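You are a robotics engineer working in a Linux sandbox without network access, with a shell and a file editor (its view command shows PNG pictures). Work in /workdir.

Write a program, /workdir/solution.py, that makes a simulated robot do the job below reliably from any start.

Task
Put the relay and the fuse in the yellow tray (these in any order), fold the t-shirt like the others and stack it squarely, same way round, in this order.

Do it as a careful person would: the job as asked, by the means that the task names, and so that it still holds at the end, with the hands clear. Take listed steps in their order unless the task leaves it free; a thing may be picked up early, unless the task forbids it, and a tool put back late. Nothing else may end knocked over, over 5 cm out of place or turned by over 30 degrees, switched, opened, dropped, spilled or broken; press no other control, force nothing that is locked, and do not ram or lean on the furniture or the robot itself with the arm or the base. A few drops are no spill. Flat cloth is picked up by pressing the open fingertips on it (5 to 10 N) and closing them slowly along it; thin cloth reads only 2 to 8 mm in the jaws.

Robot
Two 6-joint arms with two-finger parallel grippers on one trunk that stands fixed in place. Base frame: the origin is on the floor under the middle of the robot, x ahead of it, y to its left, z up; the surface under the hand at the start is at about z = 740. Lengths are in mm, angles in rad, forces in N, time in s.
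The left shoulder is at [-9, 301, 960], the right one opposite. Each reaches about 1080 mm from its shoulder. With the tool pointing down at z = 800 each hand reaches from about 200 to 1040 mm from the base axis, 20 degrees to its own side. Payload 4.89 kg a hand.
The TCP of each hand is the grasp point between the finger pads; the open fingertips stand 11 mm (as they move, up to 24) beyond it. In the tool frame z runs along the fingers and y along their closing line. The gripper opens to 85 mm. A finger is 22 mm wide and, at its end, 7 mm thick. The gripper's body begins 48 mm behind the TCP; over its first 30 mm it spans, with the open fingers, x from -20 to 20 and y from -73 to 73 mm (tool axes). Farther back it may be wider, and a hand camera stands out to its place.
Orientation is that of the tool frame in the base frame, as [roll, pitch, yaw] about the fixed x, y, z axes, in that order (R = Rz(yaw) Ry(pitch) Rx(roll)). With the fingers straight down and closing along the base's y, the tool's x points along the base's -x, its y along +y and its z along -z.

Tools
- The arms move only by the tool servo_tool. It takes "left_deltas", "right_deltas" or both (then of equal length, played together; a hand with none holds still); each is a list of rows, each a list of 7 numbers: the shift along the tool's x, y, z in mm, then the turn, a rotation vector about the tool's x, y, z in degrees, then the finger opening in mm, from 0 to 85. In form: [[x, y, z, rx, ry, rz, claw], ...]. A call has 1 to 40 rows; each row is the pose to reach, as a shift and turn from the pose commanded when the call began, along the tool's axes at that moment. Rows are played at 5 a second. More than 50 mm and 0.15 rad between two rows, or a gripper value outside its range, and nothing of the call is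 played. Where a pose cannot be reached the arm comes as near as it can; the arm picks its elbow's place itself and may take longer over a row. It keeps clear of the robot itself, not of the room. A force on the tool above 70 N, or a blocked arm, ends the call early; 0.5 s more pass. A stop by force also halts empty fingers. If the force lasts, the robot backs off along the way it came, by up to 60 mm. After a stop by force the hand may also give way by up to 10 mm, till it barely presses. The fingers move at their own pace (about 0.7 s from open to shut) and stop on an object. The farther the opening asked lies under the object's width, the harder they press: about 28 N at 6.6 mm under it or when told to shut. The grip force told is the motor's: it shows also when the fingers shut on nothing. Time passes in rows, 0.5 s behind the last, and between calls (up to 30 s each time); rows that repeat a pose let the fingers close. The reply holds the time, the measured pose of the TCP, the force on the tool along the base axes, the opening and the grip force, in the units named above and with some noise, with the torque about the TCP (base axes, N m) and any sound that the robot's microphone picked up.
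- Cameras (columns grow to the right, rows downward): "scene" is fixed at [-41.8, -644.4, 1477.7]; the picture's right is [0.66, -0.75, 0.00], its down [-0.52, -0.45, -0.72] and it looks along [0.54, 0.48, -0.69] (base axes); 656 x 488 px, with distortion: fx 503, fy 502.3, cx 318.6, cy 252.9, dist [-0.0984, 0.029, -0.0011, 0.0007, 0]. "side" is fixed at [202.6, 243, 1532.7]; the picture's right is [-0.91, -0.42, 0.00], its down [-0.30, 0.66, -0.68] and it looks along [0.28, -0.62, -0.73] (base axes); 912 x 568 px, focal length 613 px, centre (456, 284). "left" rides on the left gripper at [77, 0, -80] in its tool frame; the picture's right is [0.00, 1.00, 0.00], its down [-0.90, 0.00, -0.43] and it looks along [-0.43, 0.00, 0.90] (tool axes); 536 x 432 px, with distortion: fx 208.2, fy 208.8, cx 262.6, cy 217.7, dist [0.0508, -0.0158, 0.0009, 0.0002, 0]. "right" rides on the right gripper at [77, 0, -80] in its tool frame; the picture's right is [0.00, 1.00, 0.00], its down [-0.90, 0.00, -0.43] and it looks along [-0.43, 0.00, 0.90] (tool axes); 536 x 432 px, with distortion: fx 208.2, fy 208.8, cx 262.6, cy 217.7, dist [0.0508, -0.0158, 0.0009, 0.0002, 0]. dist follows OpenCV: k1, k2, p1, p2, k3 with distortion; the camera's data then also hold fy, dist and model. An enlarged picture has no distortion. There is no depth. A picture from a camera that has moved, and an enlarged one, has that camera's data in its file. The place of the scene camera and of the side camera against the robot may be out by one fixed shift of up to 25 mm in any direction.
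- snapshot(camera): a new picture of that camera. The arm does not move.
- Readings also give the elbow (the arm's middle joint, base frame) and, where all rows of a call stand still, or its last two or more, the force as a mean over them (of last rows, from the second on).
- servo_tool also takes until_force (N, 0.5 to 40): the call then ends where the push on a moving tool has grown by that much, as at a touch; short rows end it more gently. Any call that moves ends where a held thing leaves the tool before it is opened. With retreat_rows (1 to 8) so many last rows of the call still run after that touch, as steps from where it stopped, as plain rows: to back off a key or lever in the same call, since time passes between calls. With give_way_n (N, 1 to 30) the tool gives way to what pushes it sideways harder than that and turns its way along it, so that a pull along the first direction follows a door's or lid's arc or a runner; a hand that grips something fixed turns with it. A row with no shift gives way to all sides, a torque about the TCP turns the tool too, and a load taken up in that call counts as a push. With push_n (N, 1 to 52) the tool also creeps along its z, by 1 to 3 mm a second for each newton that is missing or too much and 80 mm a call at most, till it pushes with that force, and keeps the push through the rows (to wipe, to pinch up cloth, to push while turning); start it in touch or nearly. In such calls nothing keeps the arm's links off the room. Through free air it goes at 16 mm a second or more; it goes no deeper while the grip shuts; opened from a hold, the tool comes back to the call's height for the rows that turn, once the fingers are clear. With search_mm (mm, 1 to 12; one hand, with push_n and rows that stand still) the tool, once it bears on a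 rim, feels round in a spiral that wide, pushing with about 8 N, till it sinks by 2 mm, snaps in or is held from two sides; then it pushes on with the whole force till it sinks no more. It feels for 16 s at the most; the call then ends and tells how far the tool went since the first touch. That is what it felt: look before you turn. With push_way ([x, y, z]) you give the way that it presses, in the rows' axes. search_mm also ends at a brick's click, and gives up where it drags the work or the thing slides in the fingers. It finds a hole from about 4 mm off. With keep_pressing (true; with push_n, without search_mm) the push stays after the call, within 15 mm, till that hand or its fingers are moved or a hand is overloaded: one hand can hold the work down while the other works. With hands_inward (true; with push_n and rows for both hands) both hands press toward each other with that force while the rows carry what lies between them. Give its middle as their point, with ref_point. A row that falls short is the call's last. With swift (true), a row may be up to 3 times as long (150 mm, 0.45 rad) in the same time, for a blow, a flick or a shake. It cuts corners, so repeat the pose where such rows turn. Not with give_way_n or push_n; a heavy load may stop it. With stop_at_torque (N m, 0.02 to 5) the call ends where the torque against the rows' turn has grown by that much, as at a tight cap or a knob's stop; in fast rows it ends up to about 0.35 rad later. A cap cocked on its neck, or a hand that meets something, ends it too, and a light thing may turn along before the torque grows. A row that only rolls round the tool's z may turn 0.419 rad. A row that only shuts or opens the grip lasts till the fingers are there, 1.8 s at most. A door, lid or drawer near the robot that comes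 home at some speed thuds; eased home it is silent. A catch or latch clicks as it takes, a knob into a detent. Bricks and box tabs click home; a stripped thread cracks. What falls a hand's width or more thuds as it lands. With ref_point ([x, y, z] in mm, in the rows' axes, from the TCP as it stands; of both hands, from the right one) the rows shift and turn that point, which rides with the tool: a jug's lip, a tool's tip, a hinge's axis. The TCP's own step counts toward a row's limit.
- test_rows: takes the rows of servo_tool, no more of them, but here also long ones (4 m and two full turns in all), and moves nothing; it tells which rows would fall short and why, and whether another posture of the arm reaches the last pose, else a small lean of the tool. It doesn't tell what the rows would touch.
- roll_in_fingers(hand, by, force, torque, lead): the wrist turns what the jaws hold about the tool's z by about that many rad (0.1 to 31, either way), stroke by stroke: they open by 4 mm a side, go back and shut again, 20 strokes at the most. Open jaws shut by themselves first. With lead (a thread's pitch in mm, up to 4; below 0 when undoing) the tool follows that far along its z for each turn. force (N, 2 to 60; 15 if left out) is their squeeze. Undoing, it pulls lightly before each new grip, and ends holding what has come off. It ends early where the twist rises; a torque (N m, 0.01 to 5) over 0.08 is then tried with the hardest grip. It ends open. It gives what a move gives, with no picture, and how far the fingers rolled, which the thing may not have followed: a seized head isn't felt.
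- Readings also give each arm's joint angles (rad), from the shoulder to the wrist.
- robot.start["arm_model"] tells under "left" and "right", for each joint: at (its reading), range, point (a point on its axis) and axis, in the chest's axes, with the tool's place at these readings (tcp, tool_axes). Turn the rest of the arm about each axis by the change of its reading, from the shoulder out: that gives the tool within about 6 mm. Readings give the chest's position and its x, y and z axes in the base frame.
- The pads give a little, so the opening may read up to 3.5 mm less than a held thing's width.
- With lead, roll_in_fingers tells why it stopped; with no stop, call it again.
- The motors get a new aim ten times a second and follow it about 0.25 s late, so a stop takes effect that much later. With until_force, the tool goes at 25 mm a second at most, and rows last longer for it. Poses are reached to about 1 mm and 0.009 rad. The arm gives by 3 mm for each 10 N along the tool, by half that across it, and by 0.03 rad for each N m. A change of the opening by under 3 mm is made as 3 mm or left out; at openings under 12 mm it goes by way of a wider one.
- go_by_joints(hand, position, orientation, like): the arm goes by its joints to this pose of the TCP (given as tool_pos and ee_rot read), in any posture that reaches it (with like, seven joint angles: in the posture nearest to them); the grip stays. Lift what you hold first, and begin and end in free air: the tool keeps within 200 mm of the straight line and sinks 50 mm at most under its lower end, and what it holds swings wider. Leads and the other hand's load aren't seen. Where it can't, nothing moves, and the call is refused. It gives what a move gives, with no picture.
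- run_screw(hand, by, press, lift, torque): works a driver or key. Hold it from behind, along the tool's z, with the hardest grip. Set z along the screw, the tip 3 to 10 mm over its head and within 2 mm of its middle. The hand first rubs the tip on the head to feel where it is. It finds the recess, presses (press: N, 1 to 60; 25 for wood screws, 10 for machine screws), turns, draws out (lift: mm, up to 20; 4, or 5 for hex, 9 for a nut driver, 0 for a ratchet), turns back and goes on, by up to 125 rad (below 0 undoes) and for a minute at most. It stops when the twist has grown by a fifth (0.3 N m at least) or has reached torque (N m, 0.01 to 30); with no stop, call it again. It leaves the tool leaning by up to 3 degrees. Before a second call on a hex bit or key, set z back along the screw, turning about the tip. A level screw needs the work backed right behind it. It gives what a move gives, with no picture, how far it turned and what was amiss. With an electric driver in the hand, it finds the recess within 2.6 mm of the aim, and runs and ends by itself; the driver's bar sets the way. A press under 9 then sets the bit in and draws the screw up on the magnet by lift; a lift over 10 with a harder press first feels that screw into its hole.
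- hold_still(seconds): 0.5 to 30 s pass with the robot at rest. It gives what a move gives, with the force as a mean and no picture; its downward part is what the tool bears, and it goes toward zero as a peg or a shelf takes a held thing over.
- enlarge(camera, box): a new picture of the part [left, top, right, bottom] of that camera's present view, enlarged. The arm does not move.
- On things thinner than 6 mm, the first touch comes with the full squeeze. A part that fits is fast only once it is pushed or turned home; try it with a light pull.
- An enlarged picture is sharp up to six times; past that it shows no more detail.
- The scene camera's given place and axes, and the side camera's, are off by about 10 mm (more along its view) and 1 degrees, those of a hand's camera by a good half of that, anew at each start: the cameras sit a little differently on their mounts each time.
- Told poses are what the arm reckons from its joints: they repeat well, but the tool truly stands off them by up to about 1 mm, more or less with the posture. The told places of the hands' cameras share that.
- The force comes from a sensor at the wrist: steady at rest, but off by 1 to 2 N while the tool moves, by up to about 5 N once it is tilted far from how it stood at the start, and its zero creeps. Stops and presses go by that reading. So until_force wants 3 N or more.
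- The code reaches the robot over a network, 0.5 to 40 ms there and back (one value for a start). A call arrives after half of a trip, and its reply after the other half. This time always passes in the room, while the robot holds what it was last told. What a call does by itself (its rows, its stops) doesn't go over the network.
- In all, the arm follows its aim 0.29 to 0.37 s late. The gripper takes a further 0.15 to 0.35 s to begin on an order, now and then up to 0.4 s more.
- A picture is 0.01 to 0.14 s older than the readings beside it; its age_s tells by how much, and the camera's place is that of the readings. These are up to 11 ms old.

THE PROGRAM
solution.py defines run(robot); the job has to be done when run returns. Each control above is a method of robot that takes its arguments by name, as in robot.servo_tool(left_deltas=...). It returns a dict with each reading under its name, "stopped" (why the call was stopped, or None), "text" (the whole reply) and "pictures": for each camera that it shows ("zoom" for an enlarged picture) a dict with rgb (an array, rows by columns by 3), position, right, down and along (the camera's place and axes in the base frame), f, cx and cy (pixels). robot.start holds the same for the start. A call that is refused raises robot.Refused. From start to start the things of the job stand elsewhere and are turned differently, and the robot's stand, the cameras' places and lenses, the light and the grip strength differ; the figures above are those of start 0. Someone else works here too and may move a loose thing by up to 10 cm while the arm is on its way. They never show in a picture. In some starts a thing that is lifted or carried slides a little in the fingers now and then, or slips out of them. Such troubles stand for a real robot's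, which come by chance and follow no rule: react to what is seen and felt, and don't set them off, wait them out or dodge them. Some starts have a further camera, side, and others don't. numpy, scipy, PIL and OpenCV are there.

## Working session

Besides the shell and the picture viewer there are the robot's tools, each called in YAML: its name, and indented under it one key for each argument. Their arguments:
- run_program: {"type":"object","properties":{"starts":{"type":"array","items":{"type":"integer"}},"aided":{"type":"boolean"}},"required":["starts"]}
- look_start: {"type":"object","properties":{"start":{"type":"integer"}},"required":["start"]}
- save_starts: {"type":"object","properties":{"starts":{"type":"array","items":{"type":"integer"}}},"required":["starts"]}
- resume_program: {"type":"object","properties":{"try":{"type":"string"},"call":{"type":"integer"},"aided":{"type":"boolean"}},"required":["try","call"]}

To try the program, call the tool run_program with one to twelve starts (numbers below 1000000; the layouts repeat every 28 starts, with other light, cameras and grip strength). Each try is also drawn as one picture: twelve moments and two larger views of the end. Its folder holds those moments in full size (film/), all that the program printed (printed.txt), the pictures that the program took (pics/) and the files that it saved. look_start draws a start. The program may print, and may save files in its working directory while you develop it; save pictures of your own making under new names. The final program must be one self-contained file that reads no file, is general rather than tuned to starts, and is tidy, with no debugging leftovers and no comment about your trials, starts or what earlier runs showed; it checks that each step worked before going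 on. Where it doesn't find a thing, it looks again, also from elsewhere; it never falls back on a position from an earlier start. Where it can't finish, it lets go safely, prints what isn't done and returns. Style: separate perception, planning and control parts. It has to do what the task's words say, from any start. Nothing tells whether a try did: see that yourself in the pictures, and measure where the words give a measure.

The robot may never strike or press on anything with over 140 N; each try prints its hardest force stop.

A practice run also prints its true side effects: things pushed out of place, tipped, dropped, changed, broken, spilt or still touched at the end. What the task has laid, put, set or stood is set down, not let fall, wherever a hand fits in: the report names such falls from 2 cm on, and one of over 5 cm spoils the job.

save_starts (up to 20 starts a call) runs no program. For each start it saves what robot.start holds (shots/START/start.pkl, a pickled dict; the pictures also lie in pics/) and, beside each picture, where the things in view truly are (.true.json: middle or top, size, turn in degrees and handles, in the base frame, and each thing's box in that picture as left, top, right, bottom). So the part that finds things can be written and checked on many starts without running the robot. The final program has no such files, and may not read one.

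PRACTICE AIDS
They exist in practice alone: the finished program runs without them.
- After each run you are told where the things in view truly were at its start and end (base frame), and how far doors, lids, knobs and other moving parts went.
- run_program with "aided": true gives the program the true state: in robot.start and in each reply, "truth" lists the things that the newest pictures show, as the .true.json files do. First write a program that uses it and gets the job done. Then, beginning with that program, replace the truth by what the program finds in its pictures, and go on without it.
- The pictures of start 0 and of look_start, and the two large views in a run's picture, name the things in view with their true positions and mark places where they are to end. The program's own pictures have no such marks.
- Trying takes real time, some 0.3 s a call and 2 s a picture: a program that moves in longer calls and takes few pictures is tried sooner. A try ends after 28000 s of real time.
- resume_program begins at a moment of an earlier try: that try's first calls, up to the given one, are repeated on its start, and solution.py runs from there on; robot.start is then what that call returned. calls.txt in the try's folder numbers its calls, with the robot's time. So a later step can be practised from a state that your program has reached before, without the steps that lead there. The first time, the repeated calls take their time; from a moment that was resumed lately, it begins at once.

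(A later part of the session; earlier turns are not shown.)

```bash
cd /workdir; cat src/b2_cloth.py src/c_kin.py src/d_plan.py src/d2_plan.py
```

```text
# ======================================================================================
# Perception: the loose shirt
# ======================================================================================
# A place on the flat shirt is (distance down from the top of the collar, distance from the middle).
LENGTH, HALF_WIDTH = 660.0, 238.0
SLEEVE = np.array([(285.0, 250), (297, 286), (171, 371), (60, 215)])


def neckline(depth, half=85.0, count=9):
    b = np.linspace(half, -half, count)
    return np.c_[depth * (1 - (b / half) ** 2) ** 0.65, b]


COLLAR = np.vstack([SLEEVE[-1:], neckline(22), SLEEVE[-1:] * (1, -1)])


class Sheet(Chart):
    """Where the loose shirt lies on the mat, seen from above. What the pile hides is unknown."""

    def __init__(self, views, mat, pile, level=TABLE + 5):
        half = vec(mat.length, mat.width) / 2 + 30
        super().__init__(mat.centre - half, mat.centre + half, 3.0)
        cloth, bare = np.zeros((2,) + self.xy.shape[:2], bool)
        for view in views:
            kind, clear = view.kinds(self.xy, level), mat.outside(self.xy) < 8
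            for z in (TABLE, TABLE + 20, PILE_TOP) if pile else ():
                share = (z - level) / (view.position[2] - level)
                clear &= pile.outside(self.xy + share * (view.position[:2] - self.xy)) > 26
            cloth |= clear & (kind == CLOTH)
            bare |= clear & np.isin(kind, (MAT, YELLOW))
        parts = blobs(grown(grown(cloth & ~bare, -2), 2), 300)
        if not parts:
            raise Trouble('the shirt is not to be seen')
        self.mask = ndimage.binary_fill_holes(parts[0])
        self.points = self.xy[self.mask]
        self.area = len(self.points) * self.step ** 2
        self.field = cv2.GaussianBlur(self.mask.astype('f4') - (bare & ~self.mask), (0, 0), 1.7)

    def tip(self, reach, depth=42.0):
        """A spot just inside the cloth where a measure (one value for each point) is greatest, and the way in."""
        end = self.points[np.argmax(reach)]
        inward = unit(self.points[norm(self.points - end, axis=1) < depth].mean(0) - end)
        return end + depth / 2 * inward, inward

    def edge(self, xy, direction, reach=330.0):
        """Where a line from a point first meets the cloth."""
        line = xy + np.outer(np.arange(0, reach, 1.5), direction)
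        inside = self.read(self.mask.astype('f4'), line, cv2.INTER_LINEAR) > 0.5
        if not inside.any():
            raise Trouble('the shirt does not lie where it was laid')
        return line[np.argmax(inside)]

    def agreement(self, chain, frames):
        """How well a piece of outline follows the cloth's edge, for each frame (x, y, angle); 1 is best."""
        points, normals = (a @ (1, 1j) for a in along_outline(chain, 12.0, closed=False))
        origins, turns = (frames[:, :2] @ (1, 1j))[:, None], np.exp(1j * np.radians(frames[:, 2:]))
        inner, outer = (origins + turns * (points + s * normals) for s in (-8, 8))
        inner, outer = (self.read(self.field, np.stack([z.real, z.imag], -1), cv2.INTER_LINEAR) for z in (inner, outer))
        return (inner - outer).mean(1) / 2


def find_collar(sheet):
    """Frames in which the shoulders and a sleeve fit the cloth's edge, as (fit, frame), best first."""
    def fit(frames):
        sleeves = [sheet.agreement(chain, frames) for chain in (SLEEVE, SLEEVE[::-1] * (1, -1))]
        return 0.45 * sheet.agreement(COLLAR, frames) + 0.25 * sheet.agreement(COLLAR[1:-1], frames) \
            + 0.3 * np.max(sleeves, 0)

    border = sheet.outline(sheet.mask)[::3]
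    tries = np.vstack([np.c_[border - 22 * way(a), np.full(len(border), a)] for a in np.arange(0.0, 360, 6)])
    tries, found = tries[np.argsort(-fit(tries))], []
    while len(found) < 3 and len(tries):
        best = polish(lambda p: -fit(p[None])[0], tries[0], vec(8, 8, 3))
        found.append((fit(best[None])[0], Patch(best[:2], best[2], 0, 0)))
        tries = tries[norm(tries[:, :2] - tries[0, :2], axis=1) > 70]
    return sorted(found, key=lambda f: -f[0])


def neckline_strength(view, frame):
    """How clearly a line runs across the cloth where the front's neckline would be."""
    offsets = np.arange(-30.0, 45.0, 1.5)
    curve = neckline(85, count=41)[6:-6]
    normals = unit(np.gradient(curve, axis=0)) @ np.array([[0, 1], [-1, 0]])
    best = 0.0
    for shift in (-12, -6, 0, 6, 12):
        local = curve[:, None] + (0, shift) + offsets[:, None] * normals[:, None]
        xy = frame.centre + local @ np.array([way(frame.angle), way(frame.angle + 90)])
        shade = np.log(sample(view.rgb[..., 1], *view.project(xy, TABLE + 4)) + 5)
        ridge = ndimage.gaussian_filter1d(shade, 4.0, axis=1) - ndimage.gaussian_filter1d(shade, 1.0, axis=1)
        best = max(best, np.percentile(ndimage.maximum_filter1d(ridge, 3, axis=1), 30, axis=0)[8:-8].max())
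    return best


def hem_corners(sheet, axis):
    """The left and the right corner of the end that lies farthest along an axis."""
    local = axis.local(sheet.points)
    end = local[:, 0] > local[:, 0].max() - 150
    return np.array([sheet.points[end][np.argmax(local[end] @ (1, side))] for side in (1, -1)])


def bulge(sheet, axis):
    """The middle of the part of the cloth's edge that lies farthest from an axis, in that axis's frame."""
    local = axis.local(sheet.outline(sheet.mask))
    peak = local[np.argmax(abs(local[:, 1]))]
    return np.median(local[(local[:, 1] * np.sign(peak[1]) > abs(peak[1]) - 6) & (abs(local[:, 0] - peak[0]) < 120), 0]), peak[1]


def fit_packet(sheet, guess):
    """The rectangle that follows the cloth's edge best."""
    border = sheet.outline(sheet.mask)

    def misfit(p):
        return np.sqrt(25 + Patch(p[:2], *p[2:]).outside(border) ** 2).mean()

    best = polish(misfit, np.r_[sheet.points.mean(0), guess[1:]], vec(10, 10, 4, 20, 20))
    best = polish(misfit, best, vec(4, 4, 2, 8, 8))
    return Patch(best[:2], *best[2:])

# ======================================================================================
# Planning: arm geometry and paths
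# ======================================================================================
# A hand's pose is [x, y, z, yaw, lean x, lean y, gap]. At yaw 0 the fingers close along y; the
# lean is the level direction in which the fingers point, scaled by their angle from straight down.
YAW, LEAN, GAP = 3, slice(4, 6), 6
FINGERS_DOWN = np.diag([-1.0, 1.0, -1.0])


def pose(xy, z, yaw, gap, lean=(0.0, 0.0)):
    return vec(xy[0], xy[1], z, yaw, lean[0], lean[1], gap)


def shifted(p, dz=0.0, gap=None, xy=None):
    q = p.copy()
    q[2] += dz
    if gap is not None:
        q[GAP] = gap
    if xy is not None:
        q[:2] = xy
    return q


def lean_rotation(lean):
    return Rotation.from_rotvec(np.c_[lean[:, 1], -lean[:, 0], np.zeros(len(lean))], degrees=True)


def tool_axes(poses):
    spin = Rotation.from_rotvec(np.outer(poses[:, YAW], UP), degrees=True)
    return (lean_rotation(poses[:, LEAN]) * spin).as_matrix() @ FINGERS_DOWN


def fingertip(gap):
    """How far the fingertips stand beyond the TCP."""
    return 24.0 - 13.0 * (gap / 85.0) ** 2


class Arm:
    """Closed-form geometry of one arm."""
    UPPER, FORE, OFFSET, WRIST, HAND = 425.0, 392.0, 134.0, 100.0, 242.0
    NEAREST, FARTHEST, SPIN = 245.0, 797.0, 163.0
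    RADII = vec(62, 60, 45, 44, 44, 44, 22, 16, 16)

    def __init__(self, name, start):
        self.name, self.side = name, SIDE[name]
        self.base = vec(*start['chest position']) + start['arm_model'][name]['point'][0]

    def heading(self, point):
        d = point[..., :2] - self.base[:2]
        return angle_of(d) + self.side * np.degrees(np.arcsin(np.minimum(1, self.OFFSET / norm(d, axis=-1))))

    def wrist(self, points, pointing):
        """The wrist's two joints, the arm's level direction and the link between the joints."""
        outer = points - self.HAND * pointing
        a = np.radians(self.heading(outer))
        ahead = np.stack([np.cos(a), np.sin(a), 0 * a], -1)
        link = unit(np.cross(pointing, np.cross(UP, ahead)))
        return outer - self.WRIST * link, outer, ahead, link

    def stretch(self, points, lean):
        """Distance from the shoulder to the wrist."""
        tilt = np.radians(norm(lean, axis=-1, keepdims=True))
        pointing = np.concatenate([unit(lean) * np.sin(tilt), -np.cos(tilt)], -1)
        inner, _, ahead, _ = self.wrist(points, pointing)
        d = inner - self.base
        out = (d * ahead).sum(-1)
        return np.where((out < 120) & (d[..., 2] < 350), out, np.hypot(out, d[..., 2]))

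    def leaned(self, poses):
        """The poses with as much more lean along the arm as it takes to reach them."""
        extra = np.arange(-50.0, 101.0, 2.0)
        a = np.radians(self.heading(poses))
        ahead = np.c_[np.cos(a), np.sin(a)]
        leans = poses[:, None, LEAN] + extra[:, None] * ahead[:, None]
        length = self.stretch(poses[:, None, :3], leans)
        miss = np.maximum(np.maximum(length - self.FARTHEST, self.NEAREST - length) - 0.01, 0)
        out = poses.copy()
        out[:, LEAN] = leans[np.arange(len(poses)), np.argmin(10 * miss + abs(extra), 1)]
        return out

    def shape(self, poses):
        """Room left to the arm's limits at each pose, and its links as line segments."""
        axes, p = tool_axes(poses), poses[:, :3]
        x, y, z = axes[..., 0], axes[..., 1], axes[..., 2]
        inner, outer, ahead, link = self.wrist(p, z)
        out, rise = ((inner - self.base) * ahead).sum(1), inner[:, 2] - self.base[2]
        length = np.hypot(out, rise)
        bend = np.clip((self.UPPER ** 2 + length ** 2 - self.FORE ** 2) / (2 * self.UPPER * length), -1, 1)
        lift = (np.arctan2(rise, out) + np.arccos(bend))[:, None]
        elbow = self.base + self.UPPER * (np.cos(lift) * ahead + np.sin(lift) * UP)
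        inward = -self.side * np.cross(UP, ahead)
        spin = np.degrees(np.arctan2(-(y * link).sum(1), -(x * link).sum(1)))
        turned = poses[:, YAW] - angle_of(ahead)
        spin = turned + wrap(spin - turned)
        back = elbow + 138 * inward
        trunk = np.maximum(self.side * back[:, 1] - 170, back[:, 0] - 60)
        room = np.min([self.FARTHEST + 8 - length, length - self.NEAREST + 30, 3 * (self.SPIN - abs(spin)), trunk], 0)
        half = poses[:, GAP, None]
        links = [(self.base + 138 * inward, back), (back, elbow), (elbow, inner - 127 * inward),
                 (inner - 165 * inward, inner - 30 * inward), (inner - 30 * link, outer - 30 * link),
                 (outer - 25 * z, p - 85 * z), (p + 77 * x - 12 * y - 90 * z, p + 77 * x + 12 * y - 90 * z)]
        links += [(p + s * (0.3 * half + 30) * y - 45 * z, p + s * (half / 2 + 2) * y + 6 * z) for s in (1, -1)]
        return room, np.stack([np.stack(ends, 1) for ends in links], 1)

    def pose_of(self, position, axes, gap):
        pointing = axes[:, 2]
        lean = unit(pointing[:2]) * np.degrees(np.arctan2(norm(pointing[:2]), -pointing[2]))
        level = lean_rotation(lean[None]).as_matrix()[0].T @ axes @ FINGERS_DOWN
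        heading = self.heading(position - self.HAND * pointing)
        return pose(position, position[2], heading + wrap(angle_of(level[:, 0]) - heading), gap, lean)


def link_distance(first, second):
    """Least gap between the links of two arms, pose by pose."""
    a, b = first[:, :, None], second[:, None]
    u, v, w = a[..., 1, :] - a[..., 0, :], b[..., 1, :] - b[..., 0, :], a[..., 0, :] - b[..., 0, :]
    uu, uv, vv, uw, vw = ((i * j).sum(-1) for i, j in ((u, u), (u, v), (v, v), (u, w), (v, w)))
    s = np.clip((uv * vw - vv * uw) / (uu * vv - uv * uv + 1e-6), 0, 1)
    t = np.clip((uv * s + vw) / vv, 0, 1)
    s = np.clip((uv * t - uw) / uu, 0, 1)
    gaps = norm(w + s[..., None] * u - t[..., None] * v, axis=-1) - Arm.RADII[:, None] - Arm.RADII
    return gaps.min((1, 2))


def wall_room(links, wall):
    """Room between an arm and the wall behind the table, pose by pose."""
    return wall - 10 - (links[..., 0].max(2) + Arm.RADII).max(1)


def spare_room(arms, paths, wall):
    """Least room to any limit or to the other arm along paths of equal length; below 0 is no good."""
    (room_l, links_l), (room_r, links_r) = (arms[h].shape(paths[h]) for h in HANDS)
    low = min((links[:, 2:7, :, 2].min(2) - Arm.RADII[2:7]).min() for links in (links_l, links_r)) - TABLE - 22
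    return min(room_l.min() + 40 * (room_l.min() > 0), room_r.min() + 40 * (room_r.min() > 0), 3 * low,
               link_distance(links_l, links_r).min() - 25, 2 * min(wall_room(k, wall).min() for k in (links_l, links_r)))


def densify(arms, waypoints, step=12.0):
    """Closely spaced, reachable poses through waypoints that both hands pass together."""
    count = max(len(w) for w in waypoints.values())
    full = {h: np.array(list(w) + [w[-1]] * (count - len(w))) for h, w in waypoints.items()}
    scale = vec(1, 1, 1, 4, 4, 4, 0.3)
    lengths = np.max([norm(np.diff(w, axis=0) * scale, axis=1) for w in full.values()], 0)
    marks = [i + np.arange(n) / n for i, n in enumerate(np.maximum(1, np.ceil(lengths / step)).astype(int))]
    marks = np.concatenate(marks + [[count - 1]])
    return {h: arms[h].leaned(np.stack([np.interp(marks, np.arange(count), c) for c in w.T], 1))
            for h, w in full.items()}


def timed(paths, speed, turn_rate=95.0, ramp=0.5):
    """Poses a fifth of a second apart along dense paths, easing in and out."""
    spans = np.max([np.maximum(norm(np.diff(p[:, :3], axis=0), axis=1) / speed,
                               norm(np.diff(p[:, 3:6], axis=0), axis=1) / turn_rate) for p in paths.values()], 0)
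    clock = np.r_[0, np.cumsum(np.maximum(spans, 1e-4))]
    count = max(1, int(np.ceil((clock[-1] + min(ramp, clock[-1])) / 0.2)))
    middles = (np.arange(count) + 0.5) * 0.2
    pace = np.minimum(1, np.minimum(middles, middles[::-1]) / ramp)
    marks = np.cumsum(pace) / pace.sum() * clock[-1]
    return {h: np.stack([np.interp(marks, clock, c) for c in p.T], 1) for h, p in paths.items()}



# ======================================================================================
# Planning: where the hands go
# ======================================================================================
CAMERA = vec(77, 0, -80)


def camera_pose(arm, xy, z, yaw=0.0, lean=0.0, gap=85.0):
    """The pose that puts a hand's camera at a place; it then looks along yaw, 25 degrees more than lean from down."""
    p = pose(xy, z, yaw, gap, lean * way(yaw))
    p[:3] -= tool_axes(p[None])[0] @ CAMERA
    return p


def lookout(arm, xy, distance, yaw=0.0):
    """The pose in reach from which a hand's camera looks most steeply at a spot on the table."""
    for slant in range(10, 70, 4):
        eye = xy - distance * np.sin(np.radians(slant)) * way(yaw)
        p = camera_pose(arm, eye, TABLE + distance * np.cos(np.radians(slant)), yaw, slant - 14.0)
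        if p[0] < 330 or arm.stretch(p[:3], p[LEAN]) < arm.FARTHEST - 10:
            break
    return p


def nearest_yaw(arm, xy, closing, prefer=0.0):
    """The yaw that closes the fingers along a direction, nearest to the preferred turn of the wrist."""
    middle = arm.heading(xy) + prefer
    return middle + wrap(closing - 90 - middle, 180)


def part_grasp(arm, part, square, neighbours):
    """A grasp across a small part that keeps the fingers away from what stands near it."""
    options = []
    for turn in (0, 90) if square else range(0, 180, 15):
        closing = part.angle + 90 + turn
        span = part.width if turn == 0 or not square else part.length
        p = pose(part.centre, TABLE + 27, nearest_yaw(arm, part.centre, closing), min(85, span + 26))
        fingers = part.centre + np.outer([-1.4, -1, 1, 1.4], way(closing)) * (p[GAP] / 2 + 5)
        free = min([n.outside(fingers).min() for n in neighbours] + [30])
        options.append((free - abs(p[YAW] - arm.heading(p)) / 20 - span / 2, p))
    return max(options, key=lambda o: o[0])[1]


# ======================================================================================
# Planning: handling the shirt
# ======================================================================================
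HANG = TABLE + 810
FOLD = PACKET[1] / 2 - 5


def pinch_pose(arm, xy, closing, gap, floor, wall):
    """The most upright pose with both open fingertips on a spot, closing along an angle if the arm can."""
    wanted = nearest_yaw(arm, xy, closing, -35.0 * arm.side)
    options = [(yaw, lean) for yaw in np.linspace(wanted, arm.heading(xy), 7) for lean in range(-38, 37, 2)]
    poses = np.array([pose(xy - fingertip(gap) * way(lean)[1] * way(yaw),
                           floor + 2 + vec(fingertip(gap), 11) @ abs(way(lean)), yaw, gap, lean * way(yaw))
                      for yaw, lean in options])
    length, (room, links) = arm.stretch(poses[:, :3], poses[:, LEAN]), arm.shape(poses)
    good = (length < arm.FARTHEST - 3) & (length > arm.NEAREST + 3) & (room > 0) & (wall_room(links, wall) > 0)
    cost = np.where(good, [abs(lean) + 0.35 * abs(yaw - wanted) for yaw, lean in options], np.inf)
    return poses[np.argmin(cost)] if good.any() else None


def arc(start, goal, height, z):
    """Waypoints of a half ellipse from a pose to a spot at height z."""
    return [shifted(start, height * np.sin(a) + (z - start[2]) * a / np.pi,
                    xy=start[:2] + (goal - start[:2]) * (1 - np.cos(a)) / 2) for a in np.linspace(0, np.pi, 9)[1:]]


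def trailing(length, height, friction=0.7):
    """How far the end of a cloth trails behind hands that drag it at a height."""
    aloft = np.linspace(height, length, 200)[:-1]
    slack = friction * (length - aloft)
    k = np.argmin(abs(aloft ** 2 - height ** 2 - 2 * height * slack))
    return slack[k] * np.arcsinh(aloft[k] / slack[k]) + length - aloft[k]


def tow(packet, hold, goal):
    """Waypoints for a spot of the packet, so that dragging it brings the packet onto a goal rectangle."""
    lever = packet.local(hold) + vec(16, 0)
    tail = norm(lever) + 136 ** 2 / norm(lever)
    end = goal.point(*packet.local(hold))
    share = np.linspace(0, 1, 13)[1:, None]
    best = None
    for bend in np.arange(-260.0, 261.0, 5.0):
        path = hold + share * (end - hold) + bend * np.sin(np.pi * share) * across(unit(end - hold))
        rear = hold - tail * way(packet.angle + angle_of(lever))
        for xy in (a + k * (b - a) for a, b in zip(np.vstack([hold, path]), path) for k in (0.25, 0.5, 0.75, 1)):
            rear = xy + tail * unit(rear - xy)
        miss = abs(wrap(angle_of(end - rear) - angle_of(lever) - goal.angle))
        if best is None or miss < best[0]:
            best = miss, bend, path
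    return best[1:]


class Lane:
    """The free part of the mat between the tray and the pile, and how the arms reach it."""

    def __init__(self, arms, near, wall, tray, pile):
        self.arms, self.near, self.wall, self.tray, self.pile = arms, near, wall, tray, pile
        self.left, self.right = tray.corners()[:, 1].min(), pile.corners()[:, 1].max() + 10

    def middle(self, right_room, left_room):
        """The y nearest to the robot's middle that leaves so much room to the pile and to the tray."""
        return min(max(-40.0, self.right + right_room), self.left - left_room)

    def floor(self, xy):
        return PILE_TOP if self.pile.outside(xy) < 70 else TABLE

    def pinch(self, hand, xy, closing, gap, floor=TABLE):
        return pinch_pose(self.arms[hand], xy, closing, gap, floor, self.wall)

    def reach(self, ys, z, lean):
        """The least and the greatest x at which the hands reach their y's at a height, leaning so far at most."""
        xs = np.arange(150.0, self.wall - 55, 10)
        good = np.ones(len(xs), bool)
        for hand, y in ys.items():
            poses = self.arms[hand].leaned(np.array([pose((x, y), z, 0, 0) for x in xs]))
            good &= (self.arms[hand].shape(poses)[0] > 5) & (norm(poses[:, LEAN], axis=1) <= lean)
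        if not good.any():
            raise Trouble('the hands do not both reach the free part of the mat')
        return xs[good].min(), xs[good].max()

    def trail(self, hand):
        """Where the low end of the shirt comes down from a hand, and where that hand goes to draw it out."""
        arm, other = self.arms[hand], self.arms[OTHER[hand]]
        spots = Chart((self.near + 70, self.right + 50), (self.near + 480, self.left - 50), 25.0).xy.reshape(-1, 2)
        aloft = arm.shape(arm.leaned(np.array([pose(xy, HANG, arm.heading(xy), 0) for xy in spots])))[0]
        taken = norm(spots - other.base[:2], axis=1)
        options = []
        for turn in range(-40, 81, 20):
            ends = spots + 330 * way(arm.side * (90 + turn))
            line = np.linspace(spots, ends, 5)
            free = np.min([self.tray.outside(line).min(0) - 110, self.pile.outside(line).min(0) - 60,
                           line[3, :, 0] - self.near - 40, self.wall - 170 - ends[:, 0], 4 * (aloft - 2),
                           taken - 400, 900 - taken, norm(ends - arm.base[:2], axis=1) - 330], 0)
            score = np.minimum(free, 20) - abs(turn) / 4 - norm((spots + ends) / 2 - (540, -60), axis=1) / 25
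            options.append((score.max(), spots[np.argmax(score)], ends[np.argmax(score)]))
        return max(options, key=lambda o: o[0])[1:]
```

```bash
cd /workdir; cat src/e_ctl.py src/f_job.py
```

```text
# ======================================================================================
# Control: hands and eyes
# ======================================================================================
class Hands:
    """Moves both hands and keeps track of where they were told to be."""

    def __init__(self, robot):
        self.robot, self.reading = robot, robot.start
        self.arms = {h: Arm(h, robot.start) for h in HANDS}
        self.pose = {h: self.measured(h, min(85.0, robot.start[h + '_finger_gap'])) for h in HANDS}
        self.mounts, self.wall = {h: [] for h in HANDS}, np.inf
        self.first_views = [self.view_of(h, robot.start['pictures'][h]) for h in HANDS]

    def measured(self, hand, gap):
        axes = Rotation.from_euler('xyz', self.reading[hand + '_ee_rot']).as_matrix()
        return self.arms[hand].pose_of(vec(*self.reading[hand + '_tool_pos']), axes, gap)

    def gap(self, hand):
        return self.reading[hand + '_finger_gap']

    def force(self, hand):
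        return vec(*self.reading[hand + '_contact_force'])

    def play(self, rows, **options):
        """Plays poses at five a second. Returns why the robot stopped early, or None."""
        count = len(next(iter(rows.values())))
        for first in range(0, count, 40):
            arguments, swift = dict(options), False
            for hand, poses in rows.items():
                poses = np.vstack([self.pose[hand], poses[first:first + 40]])
                axes = tool_axes(poses)
                turns = Rotation.from_matrix(axes[0].T @ axes)
                swift |= norm(np.diff(poses[:, :3], axis=0), axis=1).max() > 49
                swift |= (turns[:-1].inv() * turns[1:]).magnitude().max() > 0.147
                arguments[hand + '_deltas'] = np.c_[(poses[1:, :3] - poses[0, :3]) @ axes[0],
                                                    turns[1:].as_rotvec(degrees=True), poses[1:, GAP]].tolist()
            if swift:
                arguments['swift'] = True
            try:
                self.reading = self.robot.servo_tool(**arguments)
            except self.robot.Refused as refusal:
                return str(refusal)
            why = self.reading['stopped'] or ('out of reach' if 'out of reach' in self.reading['text'] else None)
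            for hand, poses in rows.items():
                goal = poses[first:first + 40][-1]
                gap = goal[GAP] if not why or self.pose[hand][GAP] == goal[GAP] else np.clip(self.gap(hand), 0, 85)
                seen = self.measured(hand, gap)
                self.pose[hand] = seen if why or norm(seen[:3] - goal[:3]) > 15 else goal.copy()
            if why:
                return why
        return None

    def run(self, *stages):
        """Plays stages of rows as one move; a hand that a stage leaves out holds still in it."""
        last = dict(self.pose)
        rows = {h: [] for stage in stages for h in stage}
        for stage in stages:
            count = len(next(iter(stage.values())))
            for hand in rows:
                rows[hand] += list(stage.get(hand, [last[hand]] * count))
                last[hand] = rows[hand][-1]
        why = self.play({h: np.array(r) for h, r in rows.items()})
        if why:
            raise Trouble('a move was cut short: %s' % why)

    def room(self, goals, start=None):
        start = start or self.pose
        dense = densify(self.arms, {h: [start[h]] + list(goals.get(h, [])) for h in HANDS}, 30.0)
        return spare_room(self.arms, {h: p[1:] if len(p) > 1 else p for h, p in dense.items()}, self.wall)

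    def move(self, *legs, speed=650.0):
        """Moves through waypoints. A leg is a dict of them by hand, or such a dict and its own speed."""
        start, stages = dict(self.pose), []
        for leg in legs:
            goals, pace = leg if isinstance(leg, tuple) else (leg, speed)
            if self.room(goals, start) < -12:
                raise Trouble('the arms have no room for a move')
            stages.append(timed(densify(self.arms, {h: [start[h]] + list(w) for h, w in goals.items()}), pace))
            start.update({h: rows[-1] for h, rows in stages[-1].items()})
        self.run(*stages)

    def grip(self, hands, gap):
        self.run({h: [shifted(self.pose[h], 0.1 * k, gap) for k in range(1, 7)] for h in hands})

    def touch_down(self, hand, depth, force):
        """Lowers a hand slowly till it bears on something. Tells whether it did."""
        rows = [shifted(self.pose[hand], -dz) for dz in np.arange(2.5, depth + 1, 2.5)]
        return self.play({hand: np.array(rows)}, until_force=force) is not None

    def wait(self, seconds):
        self.reading = self.robot.hold_still(seconds=seconds)

    def view_of(self, hand, picture):
        if len(self.mounts[hand]) < 5 and self.gap(hand) > 84.5 and 'dist' in picture:
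            error = View(picture).mount_error()
            self.mounts[hand] += [] if error is None else [error]
        return View(picture, np.median(self.mounts[hand] or [np.zeros(4)], 0))

    def look(self, hand):
        return self.view_of(hand, self.robot.snapshot(camera=hand)['pictures'][hand])

    def look_closely(self, hand, view, corners, z):
        """An enlarged picture of the part of a hand's present view that holds these points."""
        u, v = view.project(corners, z)
        rows, columns = view.kind.shape
        box = np.clip([u.min(), v.min(), u.max(), v.max()], 0, [columns, rows] * 2).astype(int)
        if min(box[2:] - box[:2]) < 20:
            return view
        return self.view_of(hand, self.robot.enlarge(camera=hand, box=box.tolist())['pictures']['zoom'])


# ======================================================================================
# Control: the job
# ======================================================================================
class Bench:
    """What is known of the work place, and the looking that it takes."""

    def __init__(self, hands):
        self.hands, self.arms = hands, hands.arms
        self.mat = self.tray = self.pile = None

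    @property
    def near(self):
        return self.mat.centre[0] - self.mat.length / 2

    def parked(self, hand, farther=0.0):
        y = SIDE[hand] * (max(420, SIDE[hand] * self.mat.centre[1] + 520) + farther)
        return pose((430, y), 1200, 0, self.hands.pose[hand][GAP])

    def travel(self, goals, height=900.0, then=()):
        """Takes hands up and over to their goals; an idle hand that is in the way steps aside."""
        hands, best = self.hands, None
        paths = {h: [shifted(hands.pose[h], max(0, height - hands.pose[h][2]))] + list(w) for h, w in goals.items()}
        plans = [[paths]]
        for farther in (0.0, 280.0):
            both = {h: [shifted(hands.pose[h], max(0, height - hands.pose[h][2])), self.parked(h, farther)]
                    for h in HANDS if h not in goals and hands.pose[h][GAP] > 20 and self.mat}
            both.update(paths)
            plans += [[both]] + [[{h: w} for h, w in order] for order in itertools.permutations(both.items())]
        for plan in plans:
            start, room = dict(hands.pose), np.inf
            for leg in plan:
                room = min(room, hands.room(leg, start))
                start.update({h: w[-1] for h, w in leg.items()})
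            if best is None or room > best[0] + 5:
                best = room, plan
            if room > 15:
                break
        hands.move(*best[1], *then)

    def survey(self, spread=0.0):
        """Pictures of the whole mat from both hands."""
        spots = {h: self.mat.centre + vec(-30, SIDE[h] * (300 + spread)) for h in HANDS}
        self.travel({h: [lookout(self.arms[h], vec(xy[0], np.clip(xy[1], *sorted((-50 * SIDE[h], 900 * SIDE[h])))), 660)]
                     for h, xy in spots.items()})
        return [self.hands.look(h) for h in HANDS]

    def explore(self):
        """Finds the mat and the tray."""
        views = self.hands.first_views
        for lean in (0.0, -15.0, 15.0):
            self.hands.move({h: [pose(p[:2], 1260, 0, 85, (lean, 0))] for h, p in self.hands.pose.items()})
            views = views + [self.hands.look(h) for h in HANDS]
            self.mat = find_mat(views)
            if self.mat:
                break
        else:
            raise Trouble('the mat is not to be seen')
        for spread in (0.0, 150.0, -100.0):
            views = views + self.survey(spread)
            self.mat = find_mat(views)
            self.tray = find_tray(views[2:], self.mat)
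            self.pile = find_pile(views[-2:], self.mat)
            if self.tray and self.pile:
                self.hands.wall = self.mat.centre[0] + self.mat.length / 2 + 10
                return views[-2:]
        raise Trouble('the tray or the pile is not to be seen')

    def hand_for(self, *spots):
        """The hand that reaches these spots more easily."""
        return min(HANDS, key=lambda h: max(abs(norm(xy - self.arms[h].base[:2]) - 600) for xy in spots))


class Parts:
    """Puts the small parts in the tray."""
    NAMES = ('relay', 'fuse')

    def __init__(self, bench):
        self.bench, self.hands = bench, bench.hands
        self.seen, self.mistaken = {}, []

    def candidates(self, view, name):
        """What may be a part in a picture; the relay's white label is not the fuse."""
        found = find_parts(view, name, self.bench.mat)
        relays = find_parts(view, 'relay', self.bench.mat)[:1] if name == 'fuse' and found else []
        return [f for f in found if all(norm(f[1].centre - relay.centre) > 22 for _, relay in relays)]

    def note(self, views, names=NAMES):
        """Notes where these pictures show the parts; the clearest sight of each counts."""
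        for name in names:
            found = [(flaw + 0.4 * sum(norm(box.centre - xy) < 40 for xy in self.mistaken), box)
                     for view in views for flaw, box in self.candidates(view, name)]
            flaw, box = min(found, key=lambda f: f[0], default=(np.inf, None))
            self.seen[name] = box if flaw < 0.8 else None

    def stowed(self, name):
        return self.seen[name] is not None and self.bench.tray.outside(self.seen[name].centre) < -8

    def find(self, name):
        """Looks over the mat, then along its edges from outside."""
        bench, mat = self.bench, self.bench.mat
        if self.seen[name] is None:
            self.note(bench.survey(), [name])
        for ahead, left in ((-1, 0.75), (-1, 0.3), (-0.2, 1.05), (-0.3, 0.4), (-1, -0.2), (0.3, 0.6)):
            if self.seen[name] is not None:
                return
            xy = mat.point(ahead * (mat.length / 2 + 20), left * mat.width / 2)
            hand = bench.hand_for(xy)
            with suppress(Trouble):
                bench.travel({hand: [camera_pose(bench.arms[hand], xy, TABLE + 380, bench.arms[hand].heading(xy))]})
                self.note([self.hands.look(hand)], [name])
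        if self.seen[name] is None:
            raise Trouble('the %s is not to be seen' % name)

    def sight(self, hand, name, around):
        """The part in a new picture, and the tray too if that shows."""
        view = self.hands.look(hand)
        self.bench.tray = find_tray([view], self.bench.mat) or self.bench.tray
        found = [box for _, box in self.candidates(view, name) if norm(box.centre - around) < 150]
        self.seen[name] = found[0] if found else None
        if not found:
            self.mistaken.append(around)
            raise Trouble('the %s is no longer where it was' % name)
        return found[0]

    def pick(self, hand, name):
        hands, arm, part = self.hands, self.hands.arms[hand], self.seen[name]
        for _ in range(4):
            eye = 2 * part.centre - self.bench.mat.nearest(part.centre, 40 if name == 'fuse' else 0)
            self.bench.travel({hand: [camera_pose(arm, eye, TABLE + 250, arm.heading(eye))]}, 860)
            part, before = self.sight(hand, name, part.centre), part
            if norm(part.centre - before.centre) > 35:
                continue
            others = [self.bench.tray] + [box for n, box in self.seen.items() if n != name and box is not None]
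            grasp = part_grasp(arm, part, name == 'relay' or part.length > 1.6 * part.width, others)
            hands.move({hand: [shifted(grasp, 62)]})
            if norm(self.sight(hand, name, part.centre).centre - part.centre) < 14:
                break
            part = self.seen[name]
        else:
            raise Trouble('the %s does not stay put' % name)
        hands.move({hand: [grasp]}, speed=140)
        hands.grip([hand], 10)
        if hands.gap(hand) < 14:
            raise Trouble('the %s is not in the fingers' % name)

    def place(self, hand, name):
        hands, arm = self.hands, self.hands.arms[hand]
        low = hands.pose[hand]
        for height in (45, 45, 17):
            tray = self.bench.tray
            slots = [tray.point(s * 0.21 * tray.length, 0) for s in (1, -1)]
            other = next((self.seen[n] for n in self.NAMES if n != name and self.stowed(n)), None)
            slot = max(slots, key=lambda xy: xy[0] if other is None else norm(xy - other.centre))
            goal = pose(slot, low[2] + height, nearest_yaw(arm, slot, tray.angle + 90), low[GAP])
            if height == 17:
                hands.move({hand: [goal]}, speed=120)
            elif norm(goal[:2] - hands.pose[hand][:2]) > 12:
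                self.bench.travel({hand: [goal]}, goal[2] + 14 * (other is not None))
                self.bench.tray = find_tray([hands.look(hand)], self.bench.mat) or tray
            if hands.gap(hand) < 14:
                raise Trouble('the %s slipped out' % name)
        hands.touch_down(hand, 20, 4)
        hands.grip([hand], hands.gap(hand) + 18)
        hands.move({hand: [shifted(hands.pose[hand], 75)]}, speed=250)

    def check(self, hand):
        tray, arm = self.bench.tray, self.hands.arms[hand]
        self.bench.travel({hand: [lookout(arm, tray.centre, 380, arm.heading(tray.centre))]}, 840)
        view, before = self.hands.look(hand), dict(self.seen)
        self.bench.tray = find_tray([view], self.bench.mat) or tray
        self.note([view])
        return before

    def stow_all(self, views):
        self.note(views)
        for _ in range(8):
            name = next((n for n in self.NAMES if not self.stowed(n)), None)
            if name is None:
                return
            self.find(name)
            if self.stowed(name):
                continue
            hand = self.bench.hand_for(self.seen[name].centre, self.bench.tray.centre)
            try:
                self.pick(hand, name)
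                self.place(hand, name)
            except Trouble as trouble:
                print('Trying again: %s.' % trouble)
                self.let_go(hand)
            before = self.check(hand)
            self.seen.update({n: box for n, box in before.items() if n != name and self.seen[n] is None})
        if not all(self.stowed(n) for n in self.NAMES):
            raise Trouble('the relay or the fuse is not in the tray')

    def let_go(self, hand):
        """Sets down whatever the hand still holds and opens it."""
        hands = self.hands
        if hands.pose[hand][GAP] < 20:
            if hands.gap(hand) > 14:
                hands.touch_down(hand, min(95, hands.pose[hand][2] - TABLE - 20), 4)
            hands.grip([hand], min(85, hands.gap(hand) + 25))
```

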